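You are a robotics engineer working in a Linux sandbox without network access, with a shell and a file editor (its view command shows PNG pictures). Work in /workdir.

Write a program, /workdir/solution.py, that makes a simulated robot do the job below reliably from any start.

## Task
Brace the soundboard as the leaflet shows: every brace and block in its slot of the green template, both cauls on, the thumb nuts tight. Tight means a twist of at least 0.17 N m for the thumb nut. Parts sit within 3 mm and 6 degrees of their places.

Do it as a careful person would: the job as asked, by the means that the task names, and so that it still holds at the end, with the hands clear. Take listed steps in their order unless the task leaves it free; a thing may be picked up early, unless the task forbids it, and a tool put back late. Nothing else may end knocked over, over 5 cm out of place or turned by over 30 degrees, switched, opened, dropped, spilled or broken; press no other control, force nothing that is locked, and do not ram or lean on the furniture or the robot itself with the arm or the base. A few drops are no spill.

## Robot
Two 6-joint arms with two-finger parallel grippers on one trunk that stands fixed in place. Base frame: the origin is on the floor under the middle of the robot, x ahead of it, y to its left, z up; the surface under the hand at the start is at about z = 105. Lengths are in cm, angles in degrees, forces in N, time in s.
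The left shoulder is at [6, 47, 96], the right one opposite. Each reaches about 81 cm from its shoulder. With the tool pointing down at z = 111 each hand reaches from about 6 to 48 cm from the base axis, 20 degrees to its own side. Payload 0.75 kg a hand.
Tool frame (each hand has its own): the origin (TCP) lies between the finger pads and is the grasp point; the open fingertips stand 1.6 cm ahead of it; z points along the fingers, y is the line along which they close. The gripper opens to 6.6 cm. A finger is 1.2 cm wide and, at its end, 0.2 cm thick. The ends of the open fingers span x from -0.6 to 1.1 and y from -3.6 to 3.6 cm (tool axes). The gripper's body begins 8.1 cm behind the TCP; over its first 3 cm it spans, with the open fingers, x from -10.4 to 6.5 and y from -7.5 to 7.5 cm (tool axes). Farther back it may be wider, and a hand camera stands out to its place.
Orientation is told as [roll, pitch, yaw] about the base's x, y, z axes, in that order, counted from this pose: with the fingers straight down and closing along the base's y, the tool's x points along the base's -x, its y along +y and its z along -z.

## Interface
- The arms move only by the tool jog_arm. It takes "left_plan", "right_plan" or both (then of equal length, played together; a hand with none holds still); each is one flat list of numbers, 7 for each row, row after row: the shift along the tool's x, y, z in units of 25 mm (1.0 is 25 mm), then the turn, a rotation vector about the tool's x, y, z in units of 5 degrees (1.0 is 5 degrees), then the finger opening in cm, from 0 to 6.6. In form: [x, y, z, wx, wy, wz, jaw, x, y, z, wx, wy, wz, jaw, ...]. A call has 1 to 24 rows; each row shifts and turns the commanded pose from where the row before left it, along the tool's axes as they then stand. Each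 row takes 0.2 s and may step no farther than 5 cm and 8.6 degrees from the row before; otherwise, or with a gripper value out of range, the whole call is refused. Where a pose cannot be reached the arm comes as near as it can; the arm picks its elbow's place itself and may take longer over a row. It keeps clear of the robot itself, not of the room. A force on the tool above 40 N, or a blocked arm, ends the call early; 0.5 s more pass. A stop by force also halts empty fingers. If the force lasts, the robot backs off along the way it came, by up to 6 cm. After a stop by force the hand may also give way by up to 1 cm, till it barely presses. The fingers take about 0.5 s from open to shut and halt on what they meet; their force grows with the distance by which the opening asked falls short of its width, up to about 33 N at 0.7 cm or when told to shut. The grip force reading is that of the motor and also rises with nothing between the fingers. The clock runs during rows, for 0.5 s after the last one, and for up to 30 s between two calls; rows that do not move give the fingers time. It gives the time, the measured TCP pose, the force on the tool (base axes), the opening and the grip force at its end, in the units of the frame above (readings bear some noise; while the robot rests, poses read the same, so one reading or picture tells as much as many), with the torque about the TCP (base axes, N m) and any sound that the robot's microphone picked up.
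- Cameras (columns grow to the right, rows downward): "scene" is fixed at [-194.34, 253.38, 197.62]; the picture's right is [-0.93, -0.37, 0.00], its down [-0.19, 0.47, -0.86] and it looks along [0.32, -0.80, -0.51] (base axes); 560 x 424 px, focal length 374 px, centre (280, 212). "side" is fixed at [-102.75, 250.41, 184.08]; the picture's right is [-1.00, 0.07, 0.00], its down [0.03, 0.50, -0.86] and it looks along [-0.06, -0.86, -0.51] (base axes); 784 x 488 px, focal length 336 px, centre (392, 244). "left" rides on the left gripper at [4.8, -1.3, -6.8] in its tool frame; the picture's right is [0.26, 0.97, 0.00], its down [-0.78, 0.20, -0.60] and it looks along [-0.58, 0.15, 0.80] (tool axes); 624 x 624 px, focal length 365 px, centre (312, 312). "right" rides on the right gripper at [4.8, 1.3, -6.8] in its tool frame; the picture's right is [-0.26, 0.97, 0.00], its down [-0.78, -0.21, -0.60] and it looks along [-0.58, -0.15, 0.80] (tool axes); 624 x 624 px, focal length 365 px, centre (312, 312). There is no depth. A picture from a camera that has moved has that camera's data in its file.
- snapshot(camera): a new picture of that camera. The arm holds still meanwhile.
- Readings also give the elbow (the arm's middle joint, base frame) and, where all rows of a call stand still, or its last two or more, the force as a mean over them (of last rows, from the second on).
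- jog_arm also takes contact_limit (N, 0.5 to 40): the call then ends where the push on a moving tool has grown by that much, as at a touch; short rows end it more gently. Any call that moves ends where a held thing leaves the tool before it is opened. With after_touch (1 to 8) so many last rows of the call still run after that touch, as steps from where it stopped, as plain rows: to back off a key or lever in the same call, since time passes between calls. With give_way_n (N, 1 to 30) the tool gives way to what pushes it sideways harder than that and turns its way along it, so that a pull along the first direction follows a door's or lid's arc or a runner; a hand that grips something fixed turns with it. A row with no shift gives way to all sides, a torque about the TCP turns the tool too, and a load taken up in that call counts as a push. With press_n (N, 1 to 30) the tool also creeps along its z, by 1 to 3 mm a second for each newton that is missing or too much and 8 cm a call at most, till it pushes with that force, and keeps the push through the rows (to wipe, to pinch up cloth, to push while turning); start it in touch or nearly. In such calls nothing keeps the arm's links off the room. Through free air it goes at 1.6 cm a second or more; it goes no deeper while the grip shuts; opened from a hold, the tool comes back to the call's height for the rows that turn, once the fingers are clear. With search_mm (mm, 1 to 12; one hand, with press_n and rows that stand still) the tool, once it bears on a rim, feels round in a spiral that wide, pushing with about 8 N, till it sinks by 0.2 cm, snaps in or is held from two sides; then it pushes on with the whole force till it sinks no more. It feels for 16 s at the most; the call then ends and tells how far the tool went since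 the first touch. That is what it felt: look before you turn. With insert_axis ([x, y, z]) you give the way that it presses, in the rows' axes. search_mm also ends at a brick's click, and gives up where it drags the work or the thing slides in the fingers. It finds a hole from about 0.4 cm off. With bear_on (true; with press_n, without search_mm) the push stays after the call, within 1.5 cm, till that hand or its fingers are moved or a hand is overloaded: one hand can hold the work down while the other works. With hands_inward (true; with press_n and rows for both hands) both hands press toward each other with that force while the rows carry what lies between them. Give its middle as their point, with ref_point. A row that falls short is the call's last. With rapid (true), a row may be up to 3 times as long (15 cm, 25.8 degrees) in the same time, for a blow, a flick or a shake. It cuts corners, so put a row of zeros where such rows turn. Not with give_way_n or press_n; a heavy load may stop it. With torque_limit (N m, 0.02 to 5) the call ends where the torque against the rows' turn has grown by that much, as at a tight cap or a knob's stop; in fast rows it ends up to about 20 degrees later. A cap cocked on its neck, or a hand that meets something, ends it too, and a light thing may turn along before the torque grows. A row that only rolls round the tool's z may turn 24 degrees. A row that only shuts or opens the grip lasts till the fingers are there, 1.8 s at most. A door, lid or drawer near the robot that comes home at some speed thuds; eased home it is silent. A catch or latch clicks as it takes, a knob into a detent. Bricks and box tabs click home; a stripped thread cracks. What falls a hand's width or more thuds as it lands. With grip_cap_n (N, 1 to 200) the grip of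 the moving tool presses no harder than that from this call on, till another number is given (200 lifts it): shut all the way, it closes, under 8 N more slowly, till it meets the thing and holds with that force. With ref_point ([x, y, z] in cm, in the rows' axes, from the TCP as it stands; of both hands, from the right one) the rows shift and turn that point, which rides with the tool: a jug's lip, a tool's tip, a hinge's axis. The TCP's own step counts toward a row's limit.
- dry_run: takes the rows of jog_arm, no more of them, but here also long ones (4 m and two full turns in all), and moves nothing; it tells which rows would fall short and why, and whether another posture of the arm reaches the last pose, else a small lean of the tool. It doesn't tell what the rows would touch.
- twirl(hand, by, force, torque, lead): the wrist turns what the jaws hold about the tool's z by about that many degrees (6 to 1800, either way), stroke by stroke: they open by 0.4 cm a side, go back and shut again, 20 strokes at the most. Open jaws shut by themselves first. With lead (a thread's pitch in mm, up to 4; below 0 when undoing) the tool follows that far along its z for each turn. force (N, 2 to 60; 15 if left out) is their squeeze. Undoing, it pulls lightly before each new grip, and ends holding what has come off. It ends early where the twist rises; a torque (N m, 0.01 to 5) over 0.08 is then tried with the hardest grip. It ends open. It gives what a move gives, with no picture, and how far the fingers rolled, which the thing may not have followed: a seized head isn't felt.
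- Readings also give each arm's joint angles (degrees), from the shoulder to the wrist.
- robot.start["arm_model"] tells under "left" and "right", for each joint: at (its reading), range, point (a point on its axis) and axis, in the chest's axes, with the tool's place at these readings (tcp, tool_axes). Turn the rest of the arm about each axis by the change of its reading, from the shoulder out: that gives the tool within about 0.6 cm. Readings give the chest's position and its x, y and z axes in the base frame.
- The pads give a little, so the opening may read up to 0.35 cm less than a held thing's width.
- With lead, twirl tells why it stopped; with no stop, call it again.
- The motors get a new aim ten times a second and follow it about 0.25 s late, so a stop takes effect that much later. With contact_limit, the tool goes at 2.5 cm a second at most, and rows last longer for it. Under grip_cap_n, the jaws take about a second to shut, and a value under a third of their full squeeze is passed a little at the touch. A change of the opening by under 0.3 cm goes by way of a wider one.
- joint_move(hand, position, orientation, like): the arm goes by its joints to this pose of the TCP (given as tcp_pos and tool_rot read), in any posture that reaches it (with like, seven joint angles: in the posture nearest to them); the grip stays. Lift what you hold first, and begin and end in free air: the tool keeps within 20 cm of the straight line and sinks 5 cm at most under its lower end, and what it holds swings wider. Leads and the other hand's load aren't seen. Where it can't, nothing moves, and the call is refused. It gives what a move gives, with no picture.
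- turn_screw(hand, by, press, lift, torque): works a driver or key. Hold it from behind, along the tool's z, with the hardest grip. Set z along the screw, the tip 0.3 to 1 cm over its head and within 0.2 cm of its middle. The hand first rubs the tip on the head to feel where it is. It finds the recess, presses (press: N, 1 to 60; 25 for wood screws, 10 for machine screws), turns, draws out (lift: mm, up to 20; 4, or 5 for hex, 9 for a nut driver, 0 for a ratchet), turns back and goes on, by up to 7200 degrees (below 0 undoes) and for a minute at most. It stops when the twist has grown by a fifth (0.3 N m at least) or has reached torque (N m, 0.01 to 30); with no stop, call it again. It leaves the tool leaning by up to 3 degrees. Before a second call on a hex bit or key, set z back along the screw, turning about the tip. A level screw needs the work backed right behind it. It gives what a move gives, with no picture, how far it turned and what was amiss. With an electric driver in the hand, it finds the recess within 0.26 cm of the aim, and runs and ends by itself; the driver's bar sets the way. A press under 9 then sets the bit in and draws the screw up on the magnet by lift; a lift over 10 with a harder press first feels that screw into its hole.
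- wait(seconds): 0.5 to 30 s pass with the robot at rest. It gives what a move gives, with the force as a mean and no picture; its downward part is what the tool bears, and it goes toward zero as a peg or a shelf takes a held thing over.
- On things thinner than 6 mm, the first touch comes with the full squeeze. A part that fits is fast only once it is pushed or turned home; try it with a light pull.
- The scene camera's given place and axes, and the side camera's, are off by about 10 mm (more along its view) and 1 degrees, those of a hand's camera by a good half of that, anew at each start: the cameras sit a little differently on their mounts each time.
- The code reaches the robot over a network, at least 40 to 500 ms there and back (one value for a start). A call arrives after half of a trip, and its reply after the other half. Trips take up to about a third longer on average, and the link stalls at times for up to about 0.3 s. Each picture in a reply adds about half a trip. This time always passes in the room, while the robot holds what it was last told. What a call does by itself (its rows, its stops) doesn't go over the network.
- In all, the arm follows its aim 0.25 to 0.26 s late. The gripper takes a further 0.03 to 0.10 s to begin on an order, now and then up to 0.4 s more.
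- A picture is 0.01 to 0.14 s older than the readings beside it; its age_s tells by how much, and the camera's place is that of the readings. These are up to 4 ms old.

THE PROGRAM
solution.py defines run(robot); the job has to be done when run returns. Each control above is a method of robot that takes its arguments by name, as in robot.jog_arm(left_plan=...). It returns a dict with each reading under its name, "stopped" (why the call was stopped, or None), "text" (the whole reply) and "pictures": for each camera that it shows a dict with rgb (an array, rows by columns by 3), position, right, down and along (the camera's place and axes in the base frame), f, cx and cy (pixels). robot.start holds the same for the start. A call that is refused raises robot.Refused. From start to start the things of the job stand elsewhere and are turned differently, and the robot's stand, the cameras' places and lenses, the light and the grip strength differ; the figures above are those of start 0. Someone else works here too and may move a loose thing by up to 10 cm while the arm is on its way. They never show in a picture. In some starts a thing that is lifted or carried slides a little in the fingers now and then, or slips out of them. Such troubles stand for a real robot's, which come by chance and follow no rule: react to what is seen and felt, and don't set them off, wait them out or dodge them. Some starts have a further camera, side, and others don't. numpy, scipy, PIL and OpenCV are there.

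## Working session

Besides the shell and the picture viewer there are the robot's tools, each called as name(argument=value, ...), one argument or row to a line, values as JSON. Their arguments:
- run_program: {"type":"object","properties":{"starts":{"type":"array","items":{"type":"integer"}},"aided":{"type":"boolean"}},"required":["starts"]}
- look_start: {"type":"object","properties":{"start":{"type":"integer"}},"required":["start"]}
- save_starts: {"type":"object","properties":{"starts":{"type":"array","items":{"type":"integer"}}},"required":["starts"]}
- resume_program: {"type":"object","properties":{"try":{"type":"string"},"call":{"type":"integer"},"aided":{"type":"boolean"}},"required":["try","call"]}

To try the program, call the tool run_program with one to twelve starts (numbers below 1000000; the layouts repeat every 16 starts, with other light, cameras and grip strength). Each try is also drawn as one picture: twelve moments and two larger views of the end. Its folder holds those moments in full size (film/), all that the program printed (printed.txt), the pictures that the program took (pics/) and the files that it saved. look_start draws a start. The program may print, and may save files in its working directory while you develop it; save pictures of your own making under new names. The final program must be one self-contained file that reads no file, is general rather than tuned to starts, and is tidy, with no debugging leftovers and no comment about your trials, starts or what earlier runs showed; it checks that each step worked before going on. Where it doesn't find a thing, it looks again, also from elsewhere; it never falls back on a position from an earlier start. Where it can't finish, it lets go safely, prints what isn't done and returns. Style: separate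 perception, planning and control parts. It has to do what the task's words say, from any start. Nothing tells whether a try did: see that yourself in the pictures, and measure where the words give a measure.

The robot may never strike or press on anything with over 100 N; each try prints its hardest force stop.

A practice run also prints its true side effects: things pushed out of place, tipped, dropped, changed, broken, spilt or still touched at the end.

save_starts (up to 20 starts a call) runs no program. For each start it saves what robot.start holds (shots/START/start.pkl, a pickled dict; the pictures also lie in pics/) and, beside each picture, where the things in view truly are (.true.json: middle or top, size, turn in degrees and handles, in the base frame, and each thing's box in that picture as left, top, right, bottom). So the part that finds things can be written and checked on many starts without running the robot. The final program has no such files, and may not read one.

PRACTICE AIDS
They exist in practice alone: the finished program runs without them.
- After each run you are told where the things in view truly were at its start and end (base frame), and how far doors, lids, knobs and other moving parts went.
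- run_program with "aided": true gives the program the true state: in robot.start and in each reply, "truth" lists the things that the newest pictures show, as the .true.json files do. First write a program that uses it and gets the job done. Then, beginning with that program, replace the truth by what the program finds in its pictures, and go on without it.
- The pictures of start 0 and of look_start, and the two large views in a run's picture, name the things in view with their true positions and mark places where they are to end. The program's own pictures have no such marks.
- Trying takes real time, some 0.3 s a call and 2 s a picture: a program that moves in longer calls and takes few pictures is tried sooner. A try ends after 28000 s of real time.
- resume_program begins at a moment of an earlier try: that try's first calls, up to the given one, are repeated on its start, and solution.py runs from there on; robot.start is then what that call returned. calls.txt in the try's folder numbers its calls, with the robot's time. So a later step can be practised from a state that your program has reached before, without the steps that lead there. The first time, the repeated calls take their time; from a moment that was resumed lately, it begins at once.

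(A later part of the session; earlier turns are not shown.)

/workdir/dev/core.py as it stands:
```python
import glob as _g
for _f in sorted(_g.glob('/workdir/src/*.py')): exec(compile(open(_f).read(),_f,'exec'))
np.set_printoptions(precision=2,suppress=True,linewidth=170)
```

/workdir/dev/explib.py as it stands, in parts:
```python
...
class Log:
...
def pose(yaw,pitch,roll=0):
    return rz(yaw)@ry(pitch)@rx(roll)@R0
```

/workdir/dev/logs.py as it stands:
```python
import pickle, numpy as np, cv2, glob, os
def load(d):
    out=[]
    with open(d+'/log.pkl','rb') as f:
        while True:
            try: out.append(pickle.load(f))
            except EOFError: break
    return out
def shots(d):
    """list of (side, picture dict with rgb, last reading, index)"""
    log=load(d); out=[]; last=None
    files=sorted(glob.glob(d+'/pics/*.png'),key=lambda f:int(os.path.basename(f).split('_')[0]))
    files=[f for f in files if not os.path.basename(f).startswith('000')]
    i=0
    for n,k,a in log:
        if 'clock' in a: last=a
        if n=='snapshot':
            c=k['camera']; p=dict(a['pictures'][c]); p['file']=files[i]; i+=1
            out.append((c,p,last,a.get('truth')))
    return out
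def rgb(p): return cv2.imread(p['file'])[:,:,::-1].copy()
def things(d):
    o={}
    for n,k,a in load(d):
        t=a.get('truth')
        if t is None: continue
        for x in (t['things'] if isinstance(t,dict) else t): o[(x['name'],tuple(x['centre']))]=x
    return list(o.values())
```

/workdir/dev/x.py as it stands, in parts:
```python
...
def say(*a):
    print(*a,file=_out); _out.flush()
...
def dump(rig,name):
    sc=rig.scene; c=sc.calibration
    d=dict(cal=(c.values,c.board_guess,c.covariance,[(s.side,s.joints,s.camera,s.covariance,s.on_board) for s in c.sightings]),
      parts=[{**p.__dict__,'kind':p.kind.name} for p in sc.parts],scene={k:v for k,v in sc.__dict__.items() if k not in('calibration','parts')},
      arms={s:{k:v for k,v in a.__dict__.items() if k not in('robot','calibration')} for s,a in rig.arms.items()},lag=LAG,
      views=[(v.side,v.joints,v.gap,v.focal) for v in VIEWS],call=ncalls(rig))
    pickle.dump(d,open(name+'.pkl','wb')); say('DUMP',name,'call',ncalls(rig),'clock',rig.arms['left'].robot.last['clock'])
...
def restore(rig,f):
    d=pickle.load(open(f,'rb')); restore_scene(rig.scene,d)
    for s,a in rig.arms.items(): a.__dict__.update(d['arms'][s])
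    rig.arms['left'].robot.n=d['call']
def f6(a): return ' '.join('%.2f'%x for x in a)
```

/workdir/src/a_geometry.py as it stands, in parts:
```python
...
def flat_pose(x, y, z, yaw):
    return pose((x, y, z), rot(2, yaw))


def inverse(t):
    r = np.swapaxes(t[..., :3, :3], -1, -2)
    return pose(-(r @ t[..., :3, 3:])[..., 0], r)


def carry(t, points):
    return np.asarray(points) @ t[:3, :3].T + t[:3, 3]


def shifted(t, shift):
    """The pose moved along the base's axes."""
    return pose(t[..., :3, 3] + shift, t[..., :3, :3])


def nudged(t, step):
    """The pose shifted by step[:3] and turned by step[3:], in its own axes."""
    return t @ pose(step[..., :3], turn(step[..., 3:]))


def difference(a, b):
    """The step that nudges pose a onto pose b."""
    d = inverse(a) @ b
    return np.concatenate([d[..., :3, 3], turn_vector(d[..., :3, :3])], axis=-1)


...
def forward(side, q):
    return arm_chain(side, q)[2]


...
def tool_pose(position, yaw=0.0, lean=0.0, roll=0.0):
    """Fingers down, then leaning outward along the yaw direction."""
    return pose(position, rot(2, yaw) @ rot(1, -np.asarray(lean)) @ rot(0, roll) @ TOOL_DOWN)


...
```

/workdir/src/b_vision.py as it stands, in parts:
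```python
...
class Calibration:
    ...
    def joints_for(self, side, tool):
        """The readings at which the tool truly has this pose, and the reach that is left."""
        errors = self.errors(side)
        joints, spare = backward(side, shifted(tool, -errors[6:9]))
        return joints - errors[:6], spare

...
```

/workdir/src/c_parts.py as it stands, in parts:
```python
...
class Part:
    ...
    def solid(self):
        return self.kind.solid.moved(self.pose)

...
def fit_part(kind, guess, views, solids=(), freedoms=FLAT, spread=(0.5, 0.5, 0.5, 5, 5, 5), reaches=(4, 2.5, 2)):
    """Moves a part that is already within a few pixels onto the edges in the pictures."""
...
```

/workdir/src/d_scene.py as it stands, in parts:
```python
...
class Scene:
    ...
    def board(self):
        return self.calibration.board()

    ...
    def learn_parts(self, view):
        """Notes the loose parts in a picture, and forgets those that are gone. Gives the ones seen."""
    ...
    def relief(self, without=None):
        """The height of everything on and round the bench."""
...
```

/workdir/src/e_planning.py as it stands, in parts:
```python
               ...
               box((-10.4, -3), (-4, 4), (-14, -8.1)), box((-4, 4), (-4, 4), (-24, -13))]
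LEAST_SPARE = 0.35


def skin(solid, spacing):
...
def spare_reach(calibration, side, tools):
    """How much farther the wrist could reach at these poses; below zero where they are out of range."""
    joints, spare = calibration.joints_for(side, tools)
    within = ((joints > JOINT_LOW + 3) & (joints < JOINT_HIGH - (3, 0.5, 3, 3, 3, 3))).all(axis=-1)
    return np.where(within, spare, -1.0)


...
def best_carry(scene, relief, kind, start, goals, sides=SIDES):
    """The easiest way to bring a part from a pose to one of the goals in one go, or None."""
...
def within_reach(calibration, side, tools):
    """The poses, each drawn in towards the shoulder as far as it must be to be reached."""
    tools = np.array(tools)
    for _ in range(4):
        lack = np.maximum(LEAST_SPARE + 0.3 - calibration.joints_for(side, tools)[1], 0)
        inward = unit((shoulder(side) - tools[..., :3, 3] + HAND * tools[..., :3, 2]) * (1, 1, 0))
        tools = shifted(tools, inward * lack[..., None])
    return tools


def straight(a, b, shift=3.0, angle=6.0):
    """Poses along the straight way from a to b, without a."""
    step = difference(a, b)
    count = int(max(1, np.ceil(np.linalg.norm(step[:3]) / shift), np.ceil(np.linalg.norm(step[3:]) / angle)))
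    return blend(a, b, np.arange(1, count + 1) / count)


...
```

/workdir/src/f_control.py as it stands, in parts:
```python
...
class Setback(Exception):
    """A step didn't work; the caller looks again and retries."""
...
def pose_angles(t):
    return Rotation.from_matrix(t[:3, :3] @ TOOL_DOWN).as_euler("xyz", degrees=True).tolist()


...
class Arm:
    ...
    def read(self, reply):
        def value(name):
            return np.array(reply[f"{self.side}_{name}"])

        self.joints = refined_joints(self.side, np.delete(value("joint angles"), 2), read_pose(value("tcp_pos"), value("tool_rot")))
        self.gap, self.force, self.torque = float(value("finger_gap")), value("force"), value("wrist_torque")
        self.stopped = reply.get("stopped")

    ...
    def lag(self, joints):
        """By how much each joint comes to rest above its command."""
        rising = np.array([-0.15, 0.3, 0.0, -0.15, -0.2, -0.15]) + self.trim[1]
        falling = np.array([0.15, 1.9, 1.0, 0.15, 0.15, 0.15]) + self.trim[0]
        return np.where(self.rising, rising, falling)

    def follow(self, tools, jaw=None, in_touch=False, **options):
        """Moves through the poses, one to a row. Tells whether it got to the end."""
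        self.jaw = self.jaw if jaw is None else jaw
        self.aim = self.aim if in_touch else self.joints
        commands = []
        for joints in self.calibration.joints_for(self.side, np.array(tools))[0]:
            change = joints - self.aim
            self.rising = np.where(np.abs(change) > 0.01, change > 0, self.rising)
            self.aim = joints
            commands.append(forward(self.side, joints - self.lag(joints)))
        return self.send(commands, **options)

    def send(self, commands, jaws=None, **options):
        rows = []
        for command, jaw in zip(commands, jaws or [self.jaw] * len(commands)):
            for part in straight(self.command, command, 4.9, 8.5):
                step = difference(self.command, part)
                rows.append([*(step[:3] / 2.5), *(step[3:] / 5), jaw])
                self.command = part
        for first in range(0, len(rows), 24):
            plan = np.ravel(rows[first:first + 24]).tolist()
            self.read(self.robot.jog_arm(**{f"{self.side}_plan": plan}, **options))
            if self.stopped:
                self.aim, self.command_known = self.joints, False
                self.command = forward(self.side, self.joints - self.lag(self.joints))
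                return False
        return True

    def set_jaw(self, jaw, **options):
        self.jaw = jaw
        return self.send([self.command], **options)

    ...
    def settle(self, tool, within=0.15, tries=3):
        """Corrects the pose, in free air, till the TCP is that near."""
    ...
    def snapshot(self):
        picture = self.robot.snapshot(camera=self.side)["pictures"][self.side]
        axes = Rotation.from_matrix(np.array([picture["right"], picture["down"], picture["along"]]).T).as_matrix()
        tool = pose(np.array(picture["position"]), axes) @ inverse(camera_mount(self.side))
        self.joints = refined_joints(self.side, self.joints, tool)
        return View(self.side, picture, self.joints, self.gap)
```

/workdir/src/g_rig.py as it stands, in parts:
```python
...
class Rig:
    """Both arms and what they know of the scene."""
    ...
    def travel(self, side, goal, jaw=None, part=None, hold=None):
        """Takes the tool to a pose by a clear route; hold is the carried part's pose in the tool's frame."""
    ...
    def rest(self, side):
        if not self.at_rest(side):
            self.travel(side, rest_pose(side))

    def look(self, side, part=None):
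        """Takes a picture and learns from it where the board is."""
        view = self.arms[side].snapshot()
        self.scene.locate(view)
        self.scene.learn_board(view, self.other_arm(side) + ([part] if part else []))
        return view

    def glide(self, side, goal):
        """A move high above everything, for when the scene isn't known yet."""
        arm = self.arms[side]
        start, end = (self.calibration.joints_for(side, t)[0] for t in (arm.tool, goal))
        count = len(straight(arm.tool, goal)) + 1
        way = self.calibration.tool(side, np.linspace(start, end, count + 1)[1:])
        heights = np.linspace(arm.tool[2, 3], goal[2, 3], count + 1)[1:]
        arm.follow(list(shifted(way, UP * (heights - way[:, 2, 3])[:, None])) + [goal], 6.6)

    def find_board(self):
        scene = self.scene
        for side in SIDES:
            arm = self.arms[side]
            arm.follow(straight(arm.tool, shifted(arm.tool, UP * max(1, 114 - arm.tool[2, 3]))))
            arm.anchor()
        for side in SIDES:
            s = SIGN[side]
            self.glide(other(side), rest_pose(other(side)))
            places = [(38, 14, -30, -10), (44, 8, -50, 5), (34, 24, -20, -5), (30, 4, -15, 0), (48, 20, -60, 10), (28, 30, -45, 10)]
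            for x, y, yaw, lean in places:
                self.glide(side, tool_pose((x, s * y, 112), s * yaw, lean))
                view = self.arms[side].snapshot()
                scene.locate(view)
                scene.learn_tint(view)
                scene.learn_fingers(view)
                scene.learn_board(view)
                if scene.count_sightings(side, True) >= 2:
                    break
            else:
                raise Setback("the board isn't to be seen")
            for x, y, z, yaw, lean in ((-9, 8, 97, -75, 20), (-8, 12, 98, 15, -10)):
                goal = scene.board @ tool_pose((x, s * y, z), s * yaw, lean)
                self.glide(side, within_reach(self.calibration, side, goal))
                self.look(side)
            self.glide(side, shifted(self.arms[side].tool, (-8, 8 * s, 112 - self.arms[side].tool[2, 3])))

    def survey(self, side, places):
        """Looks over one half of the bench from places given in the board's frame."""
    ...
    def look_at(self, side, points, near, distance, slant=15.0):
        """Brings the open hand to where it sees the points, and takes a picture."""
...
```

```bash
cd /workdir; grep STOP runs/009_start11/notes.txt; cd dev; python - <<'E'
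from logs import *
for i,(n,k,a) in enumerate(load('../runs/009_start11')):
    if 'clock' in a and i<26: print(i,n,[x for x in k if 'plan' in x or x=='hand'],a['clock'],a['left_tcp_pos'],a['right_tcp_pos'],a['right_tool_rot'],a.get('stopped'), a['left_force'] if a.get('stopped') else '',a['right_force'] if a.get('stopped') else '')
    if a.get('stopped'): print(a['text'])
E
```

```text
STOP left stopped in row 6 (left hand): the force on the tool passed its limit at 40 N (the readings are from after the stop); the commanded pose is now the measured one
0 start [] 0.0 [27.82, 7.77, 106.77] [31.28, -16.42, 108.98] [-0.6, 0.6, 0.1] None  
1 jog_arm ['left_plan'] 1.4 [27.87, 7.94, 114.8] [31.31, -16.44, 108.99] [-0.7, 0.5, 0.1] None  
2 joint_move ['hand'] 2.4 [27.93, 7.91, 114.85] [31.31, -16.44, 108.99] [-0.7, 0.5, 0.1] None  
3 jog_arm ['right_plan'] 3.8 [27.93, 7.91, 114.84] [31.36, -16.56, 114.88] [0.4, -0.5, 0.2] None  
4 joint_move ['hand'] 4.9 [27.94, 7.91, 114.83] [31.41, -16.55, 114.98] [0.4, -0.5, 0.2] None  
5 jog_arm ['right_plan'] 7.7 [27.95, 7.91, 114.81] [29.73, -39.91, 112.38] [0.1, 9.1, 0.2] None  
6 jog_arm ['left_plan'] 9.7 [35.26, 9.28, 112.87] [29.71, -39.92, 112.37] [0.1, 9.2, 0.2] stopped in row 6 (left hand): the force on the tool passed its limit at 40 N (the readings are from after the stop); the commanded pose is now the measured one [1.0, -0.2, -0.7] [0.8, 0.8, 1.4]
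clock: 9.7
left_tcp_pos: [35.26, 9.28, 112.87]
left_tool_rot: [-1.6, 0.1, -16.1]
left_force: [1.0, -0.2, -0.7]
left_wrist_torque: [-0.06, -0.07, 0.02]
left_finger_gap: 6.59
left_grasp_force: 0.0
left_joint angles: [51.6, 33.4, 0.0, 26.5, 1.6, 119.2, 36.3]
left_elbow: [19.06, 30.01, 117.75]
left hand out of reach, approached as far as the arm can: row 5 (row 5: joint 5 at its end (1 is at the shoulder); short by 1.7 cm and 5.0 degrees)
right_tcp_pos: [29.71, -39.92, 112.37]
right_tool_rot: [0.1, 9.2, 0.2]
right_force: [0.8, 0.8, 1.4]
right_wrist_torque: [-0.08, 0.1, -0.03]
right_finger_gap: 6.63
right_grasp_force: 0.0
right_joint angles: [14.7, -14.3, 0.0, 93.7, 2.5, 109.5, 15.1]
right_elbow: [4.09, -47.46, 126.53]
left joints allow a turn about the tool's z of: [210.0, -130.0]
chest position: [-0.01, -0.01, 96.0]
chest axes: [[1.0, 0.0, 0.0], [0.0, 1.0, 0.0], [0.0, 0.0, 1.0]]
stops so far: 1, the hardest at 40 N
stopped in row 6 (left hand): the force on the tool passed its limit at 40 N (the readings are from after the stop); the commanded pose is now the measured one
8 jog_arm ['left_plan'] 15.8 [43.11, 9.42, 110.62] [29.71, -39.92, 112.34] [0.1, 9.2, 0.2] None  
10 jog_arm ['left_plan'] 19.4 [40.68, 4.32, 98.21] [29.7, -39.92, 112.33] [0.1, 9.2, 0.2] None  
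12 jog_arm ['left_plan'] 24.5 [41.7, 7.97, 98.44] [29.7, -39.93, 112.34] [0.1, 9.2, 0.2] None  
14 jog_arm ['left_plan'] 27.8 [33.34, 16.13, 112.66] [29.71, -39.93, 112.35] [0.1, 9.1, 0.2] None  
15 jog_arm ['left_plan'] 30.7 [30.71, 39.7, 112.85] [29.71, -39.93, 112.36] [0.1, 9.1, 0.2] None  
16 jog_arm ['right_plan'] 33.6 [30.68, 39.73, 112.83] [38.99, -16.95, 111.79] [0.0, 9.6, 26.6] None  
18 jog_arm ['right_plan'] 37.7 [30.63, 39.75, 112.82] [44.2, -13.52, 110.09] [-1.5, -5.6, 42.7] None  
20 jog_arm ['right_plan'] 41.5 [30.6, 39.77, 112.82] [42.09, -13.41, 97.11] [0.2, -19.7, 67.0] None  
22 jog_arm ['right_plan'] 47.2 [30.56, 39.81, 112.82] [43.01, -17.51, 97.88] [-0.7, 8.1, -23.4] None  
24 jog_arm ['right_plan'] 51.0 [30.54, 39.82, 112.83] [35.02, -28.35, 112.43] [-0.8, 7.9, -27.3] None  
25 jog_arm ['right_plan'] 53.0 [30.53, 39.82, 112.83] [32.7, -32.97, 112.48] [-1.1, 8.0, -8.4] None  
```

```bash
cd /workdir; python - <<'E'
s=open('src/e_planning.py').read()
s=s.replace('''        tools = shifted(tools, inward * lack[..., None])
    return tools
''','''        tools = shifted(tools, inward * lack[..., None])
    return calibration.tool(side, np.clip(calibration.joints_for(side, tools)[0], JOINT_LOW + MARGIN_LOW + 0.1, JOINT_HIGH - MARGIN_HIGH - 0.1))
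''')
s=s.replace("LEAST_SPARE = 0.35\n","LEAST_SPARE = 0.35\nMARGIN_LOW, MARGIN_HIGH = np.array([5, 5, 3, 5, 5, 10]), np.array([5, 0.5, 5, 5, 4, 10])\n")
s=s.replace("((joints > JOINT_LOW + 3) & (joints < JOINT_HIGH - (3, 0.5, 3, 3, 3, 3))).all(axis=-1)","((joints > JOINT_LOW + MARGIN_LOW) & (joints < JOINT_HIGH - MARGIN_HIGH)).all(axis=-1)")
s=s.replace('"""The poses, each drawn in towards the shoulder as far as it must be to be reached."""','"""The poses, each drawn in towards the shoulder and kept within the joints\' ranges."""')
open('src/e_planning.py','w').write(s)
s=open('src/f_control.py').read()
s=s.replace("commands.append(forward(self.side, joints - self.lag(joints)))","commands.append(forward(self.side, np.clip(joints - self.lag(joints), JOINT_LOW + 1, JOINT_HIGH - (1, 0.3, 1, 1, 2, 1))))")
s=s.replace('''                self.command = forward(self.side, self.joints - self.lag(self.joints))
                return False''','''                self.command = forward(self.side, self.joints)
                return False''')
open('src/f_control.py','w').write(s)
s=open('src/g_rig.py').read()
s=s.replace('''        start, end = (self.calibration.joints_for(side, t)[0] for t in (arm.tool, goal))
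''','''        goal = within_reach(self.calibration, side, goal)
        start, end = (self.calibration.joints_for(side, t)[0] for t in (arm.tool, goal))
''')
s=s.replace('''arm.follow(list(shifted(way, UP * (heights - way[:, 2, 3])[:, None])) + [goal], 6.6)''','''arm.follow(list(within_reach(self.calibration, side, shifted(way, UP * (heights - way[:, 2, 3])[:, None]))) + [goal], 6.6)''')
s=s.replace('''                goal = scene.board @ tool_pose((x, s * y, z), s * yaw, lean)
                self.glide(side, within_reach(self.calibration, side, goal))
''','''                self.glide(side, scene.board @ tool_pose((x, s * y, z), s * yaw, lean))
''')
s=s.replace("arm.follow(straight(arm.tool, shifted(arm.tool, UP * max(1, 114 - arm.tool[2, 3]))))","self.glide(side, shifted(arm.tool, UP * max(1, 113 - arm.tool[2, 3])))")
s+='''
    def inspect(self, side, part, near):
        """Measures a loose part from close by."""
        length = part.kind.size[0]
        points = carry(part.pose, part.kind.solid.corners * (1 + 1.5 / length, 1, 1))
        view = self.look_at(side, points, near, max(20, 1.15 * length))
        if part not in self.scene.learn_parts(view):
            raise Setback(f"the {part.kind.name} isn't where it was")

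    def pick(self, side, part, grasp):
        """Takes hold of a part and lifts it. Gives its pose in the tool's frame."""
        arm = self.arms[side]
        tool = part.pose @ grasp.tool
        above = shifted(tool, UP * (part.kind.size[2] + TABLE_Z - carry(tool, (PAD_X, 0, TIP_Z))[2] + part.pose[2, 3] - TABLE_Z + 2.0))
        self.travel(side, above, grasp.opening)
        arm.settle(above, 0.3, 1)
        arm.follow(straight(above, tool, 0.8))
        arm.settle(tool, 0.15, 2)
        say('pick miss', f6(difference(tool, arm.tool)))
        arm.set_jaw(0.0)
        say('gap', arm.gap, arm.force, f6(difference(tool, arm.tool)))
        if abs(arm.gap - grasp.width + 0.1) > 0.35:
            arm.set_jaw(grasp.opening)
            arm.follow(straight(arm.tool, above))
            raise Setback(f"the fingers missed the {part.kind.name}")
        hold = inverse(arm.tool) @ part.pose
        ideal = inverse(grasp.tool)
        offset = difference(ideal, hold)
        hold = nudged(ideal, offset * (1, 0, 1, 0, 1, 0))
        arm.follow(straight(arm.tool, shifted(arm.tool, UP * 2.5), 1.0))
        return hold
'''
open('src/g_rig.py','w').write(s)
E
cat >> dev/x.py <<'E'
def slot_pose(sc,n):
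    k,x,y,yaw=SLOTS[n]; return sc.board@flat_pose(x,y,FLOOR_Z,yaw)
def orient(p):
    if p.notch_votes<0: p.pose=p.pose@HALF_TURN; p.notch_votes*=-1
def truth_rel(rig,name,goal,reply=None):
    pass
E
cat > solution.py <<'E'
import sys; sys.path.insert(0,'/workdir/dev')
exec(open('/workdir/dev/core.py').read()); exec(open('/workdir/dev/x.py').read())
def run(robot):
    r=Log(robot); rig=Rig(r); sc=rig.scene; restore(rig,'/workdir/runs/009_start0/survey.pkl')
    L,R=rig.arms['left'],rig.arms['right']
    # hand pictures
    rig.travel('right',tool_pose((42,-17,100),75,35),6.6)
    for yaw in (0,-90):
        rig.travel('left',tool_pose((42,10,97),yaw,0),2.0); R.snapshot()
    rig.rest('right')
    p=[p for p in sc.parts if p.kind is LOWER_CROSS][0]; orient(p); goal=slot_pose(sc,0)
    c=best_carry(sc,sc.relief(p),p.kind,p.pose,[goal]); say(c.side,c.cost,f6(c.grasp.tool[:3,3]),f6(pose_angles(c.grasp.tool)))
    rig.inspect(c.side,p,p.pose@c.grasp.tool); orient(p); say(f6(p.pose[:3,3]),p.notch_votes)
    hold=rig.pick(c.side,p,c.grasp); say('hold',f6(difference(inverse(c.grasp.tool),hold)))
    goal=slot_pose(sc,0); T=shifted(goal,UP*2.0)@inverse(hold)
    rig.travel(c.side,T,None,p,hold); L.settle(T); p.pose=L.tool@hold
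    v=rig.look(c.side,p.solid); p.pose=L.tool@hold
    pts=carry(p.pose,p.kind.solid.corners)
    w=rig.look_at('right',pts,R.tool,30,45)
    rig.scene.hold=hold
    for vs in ([v],[w],[v,w]):
        f=fit_part(p.kind,p.pose,vs,[s for s in v.fingers],range(6)); say(f and (f6(difference(p.pose,f.pose)),f6(f.errors),f.agreement))
    dump(rig,'hover')
E
```

```text
(no output)
```

resume_program(
  try="runs/009_start0",
  call=38,
  aided=true,
)

```text
start 0: the program crashed; ended at 88 s after 16 calls; force stops 0; side effects: none; picture: runs/010_start0/film.png
truly, at the start (base frame, cm): lower cross brace middle [47.8, 35.2, 80.8], turned -3.0 degrees; upper cross brace middle [48.3, 38.6, 80.8], turned -1.0 degrees; long tone bar middle [45.5, 61.2, 80.6], turned -46.0 degrees; short tone bar middle [50.5, 47.2, 80.6], turned -120.0 degrees; shoulder bar middle [70.7, 51.8, 80.8], turned -65.0 degrees; finger brace middle [33.4, 32.3, 80.6], turned 0.0 degrees; short brace middle [37.1, 55.8, 80.6], turned -110.0 degrees; finger brace middle [41.9, 46.2, 80.6], turned -20.0 degrees; short brace middle [51.3, 31.6, 80.6], turned -9.0 degrees; neck block middle [56.5, -46.7, 83.0], turned -179.0 degrees; tail block middle [40.1, -46.1, 83.2], turned -122.0 degrees; walnut caul middle [51.1, -19.4, 80.7], turned 4.0 degrees; walnut caul middle [47.9, -28.0, 80.7], turned 1.0 degrees; thumb nut middle [49.3, -41.4, 80.7], turned -39.0 degrees; bracing board middle [50.0, 7.0, 83.3], turned -90.0 degrees
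truly, at the end (base frame, cm): lower cross brace middle [47.8, 34.0, 80.4], turned -3.0 degrees; upper cross brace middle [48.2, 38.4, 80.8], turned -4.0 degrees; long tone bar middle [45.5, 61.2, 80.6], turned -46.0 degrees; short tone bar middle [50.5, 47.2, 80.6], turned -120.0 degrees; shoulder bar middle [70.7, 51.8, 80.8], turned -65.0 degrees; finger brace middle [33.4, 32.3, 80.6], turned 0.0 degrees; short brace middle [37.1, 55.8, 80.6], turned -110.0 degrees; short brace middle [62.1, -40.6, 80.6], turned -129.0 degrees; finger brace middle [41.9, 46.2, 80.6], turned -20.0 degrees; short brace middle [51.3, 31.6, 80.6], turned -9.0 degrees; short brace middle [43.7, -35.3, 80.6], turned -48.0 degrees; neck block middle [56.5, -46.7, 83.0], turned -179.0 degrees; tail block middle [40.1, -46.1, 83.2], turned -122.0 degrees; walnut caul middle [51.1, -19.4, 80.7], turned 4.0 degrees; walnut caul middle [47.9, -28.0, 80.7], turned 1.0 degrees; thumb nut middle [49.3, -41.4, 80.7], turned -39.0 degrees
Traceback (most recent call last):
  File "solution.py", line 14, in run
    hold=rig.pick(c.side,p,c.grasp); say('hold',f6(difference(inverse(c.grasp.tool),hold)))
  File "/workdir/src/g_rig.py", line 133, in pick
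    raise Setback(f"the fingers missed the {part.kind.name}")
<run_path>.Setback: the fingers missed the lower cross brace
```

```bash
cd /workdir; d=$(ls -d runs/* | tail -1); echo $d; cat $d/notes.txt; ls $d/pics
```

```text
runs/010_start0
left 0.2884987234042199 0.17 0.00 2.21 0.00 -5.00 0.00
47.22 34.99 80.00 2.0
pick miss 0.74 1.29 -0.27 -0.25 -0.65 -3.31
gap 0.0 [-4.5  0.4  2.4] 0.91 1.13 -0.10 -0.29 -0.34 -2.92
048_left.json
048_left.png
052_right.json
052_right.png
054_right.json
054_right.png
058_left.json
058_left.png
```

```bash
cd /workdir/dev; cat > t_log.py <<'E'
from logs import *
import sys
exec(open('/workdir/dev/core.py').read())
d=sys.argv[1]; side=sys.argv[2]; a0=int(sys.argv[3]); a1=int(sys.argv[4])
for i,(n,k,a) in enumerate(load(d)):
    if 'clock' in a and a0<=i<a1 and (side+'_plan' in k or k.get('hand')==side or n=='start'):
        print(i,n[:3],len(k.get(side+'_plan',[]))//7,a['clock'],a[side+'_tcp_pos'],a[side+'_tool_rot'],a[side+'_joint angles'],a[side+'_force'],a[side+'_finger_gap'],[l[:150] for l in a['text'].split('\n') if not re.match(r'(left_|right_|clock|chest|stops so|(left|right) joints allow)',l)] if (re:=__import__('re')) else '')
E
python t_log.py ../runs/010_start0 left 0 99; tail -4 ../runs/009_start0/calls.txt
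```

```text
0 sta 0 59.8 [44.93, 54.04, 110.76] [1.3, -5.2, 7.2] [-9.7, 4.3, 0.0, 75.8, -1.1, 94.7, -2.7] [-7.0, -1.2, -5.3] 6.64 ['taken']
2 jog 15 66.9 [43.66, 11.44, 98.06] [-2.2, -5.2, 6.9] [44.4, 29.7, 0.0, 62.5, -2.7, 82.8, 51.4] [-7.8, 7.2, -2.3] 2.02 []
4 jog 16 70.9 [43.81, 11.53, 98.06] [5.1, -2.2, -83.1] [44.2, 30.0, 0.0, 62.1, -2.6, 83.1, -38.6] [-7.7, 8.7, -3.2] 2.02 []
7 jog 15 78.2 [41.8, 35.11, 104.27] [0.6, 14.2, 4.4] [16.0, 12.6, 0.0, 78.0, 4.5, 102.9, 20.8] [9.1, -2.5, 2.2] 6.62 []
9 jog 7 81.4 [47.24, 37.16, 86.35] [-0.5, -10.4, 3.1] [14.7, 16.5, 0.0, 108.2, -3.8, 45.3, 20.1] [0.5, -0.1, 2.9] 2.04 []
10 jog 1 82.2 [47.1, 36.92, 85.97] [-0.4, -10.0, 2.3] [15.0, 17.0, 0.0, 108.2, -3.7, 45.3, 19.6] [-6.2, 2.5, 0.2] 2.04 []
11 jog 4 83.5 [47.29, 36.6, 83.46] [-0.8, -10.0, 2.8] [15.3, 20.2, 0.0, 109.0, -3.5, 41.2, 20.4] [-3.1, -0.3, 9.8] 2.07 []
12 jog 1 84.3 [47.2, 36.11, 82.91] [-0.6, -9.8, 1.6] [15.9, 21.0, 0.0, 109.0, -3.7, 40.6, 20.1] [-2.0, 0.4, 2.1] 2.08 []
13 jog 1 85.0 [47.24, 36.17, 82.78] [-0.3, -9.4, 0.9] [15.8, 21.4, 0.0, 108.6, -3.6, 41.0, 19.2] [-4.9, 3.0, 3.9] 2.09 []
14 jog 1 86.0 [47.08, 36.01, 82.59] [-0.2, -9.1, 0.5] [16.1, 21.6, 0.0, 108.6, -3.5, 41.1, 19.0] [-4.5, 0.4, 2.4] 0.0 []
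15 jog 1 86.9 [47.06, 35.93, 82.49] [-0.2, -8.9, 0.5] [16.2, 21.8, 0.0, 108.5, -3.5, 41.1, 19.0] [-4.8, 1.1, 0.4] 2.1 []
16 jog 2 87.9 [47.27, 36.1, 86.74] [-0.5, -10.7, 1.1] [16.1, 16.4, 0.0, 107.5, -3.7, 45.8, 19.4] [0.9, 0.1, -4.1] 2.1 []
35 57.5 s jog_arm
36 57.5 s snapshot
37 59.9 s jog_arm
38 59.9 s snapshot
```

```bash
cd /workdir; ls; wc -l src/*.py dev/*.py; ls runs
```

```text
dev
pics
runs
shots
solution.py
src
start0
tmp
   306 src/a_geometry.py
   350 src/b_vision.py
   262 src/c_parts.py
   150 src/d_scene.py
   210 src/e_planning.py
   120 src/f_control.py
   139 src/g_rig.py
   117 dev/ba0.py
     3 dev/core.py
    22 dev/e1.py
    13 dev/err0.py
    37 dev/err1.py
    42 dev/explib.py
    56 dev/fing0.py
    20 dev/geo1.py
    57 dev/geo2.py
    31 dev/kin.py
    25 dev/layouts.py
    28 dev/logs.py
    12 dev/mont.py
    52 dev/off.py
     9 dev/ortho.py
    13 dev/plt.py
    37 dev/t_cal.py
    13 dev/t_env.py
     7 dev/t_log.py
     4 dev/t_prof.py
    22 dev/t_shape.py
    24 dev/t_spot.py
    12 dev/t_z.py
    45 dev/x.py
  2238 total
002_start0
003_start1
004_start0
004_start1
004_start2
004_start3
004_start4
004_start5
004_start6
004_start7
005_start11
005_start12
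006_start9
007_start10
007_start11
007_start12
007_start13
007_start14
007_start15
007_start8
007_start9
008_start0
009_start0
009_start11
010_start0
```

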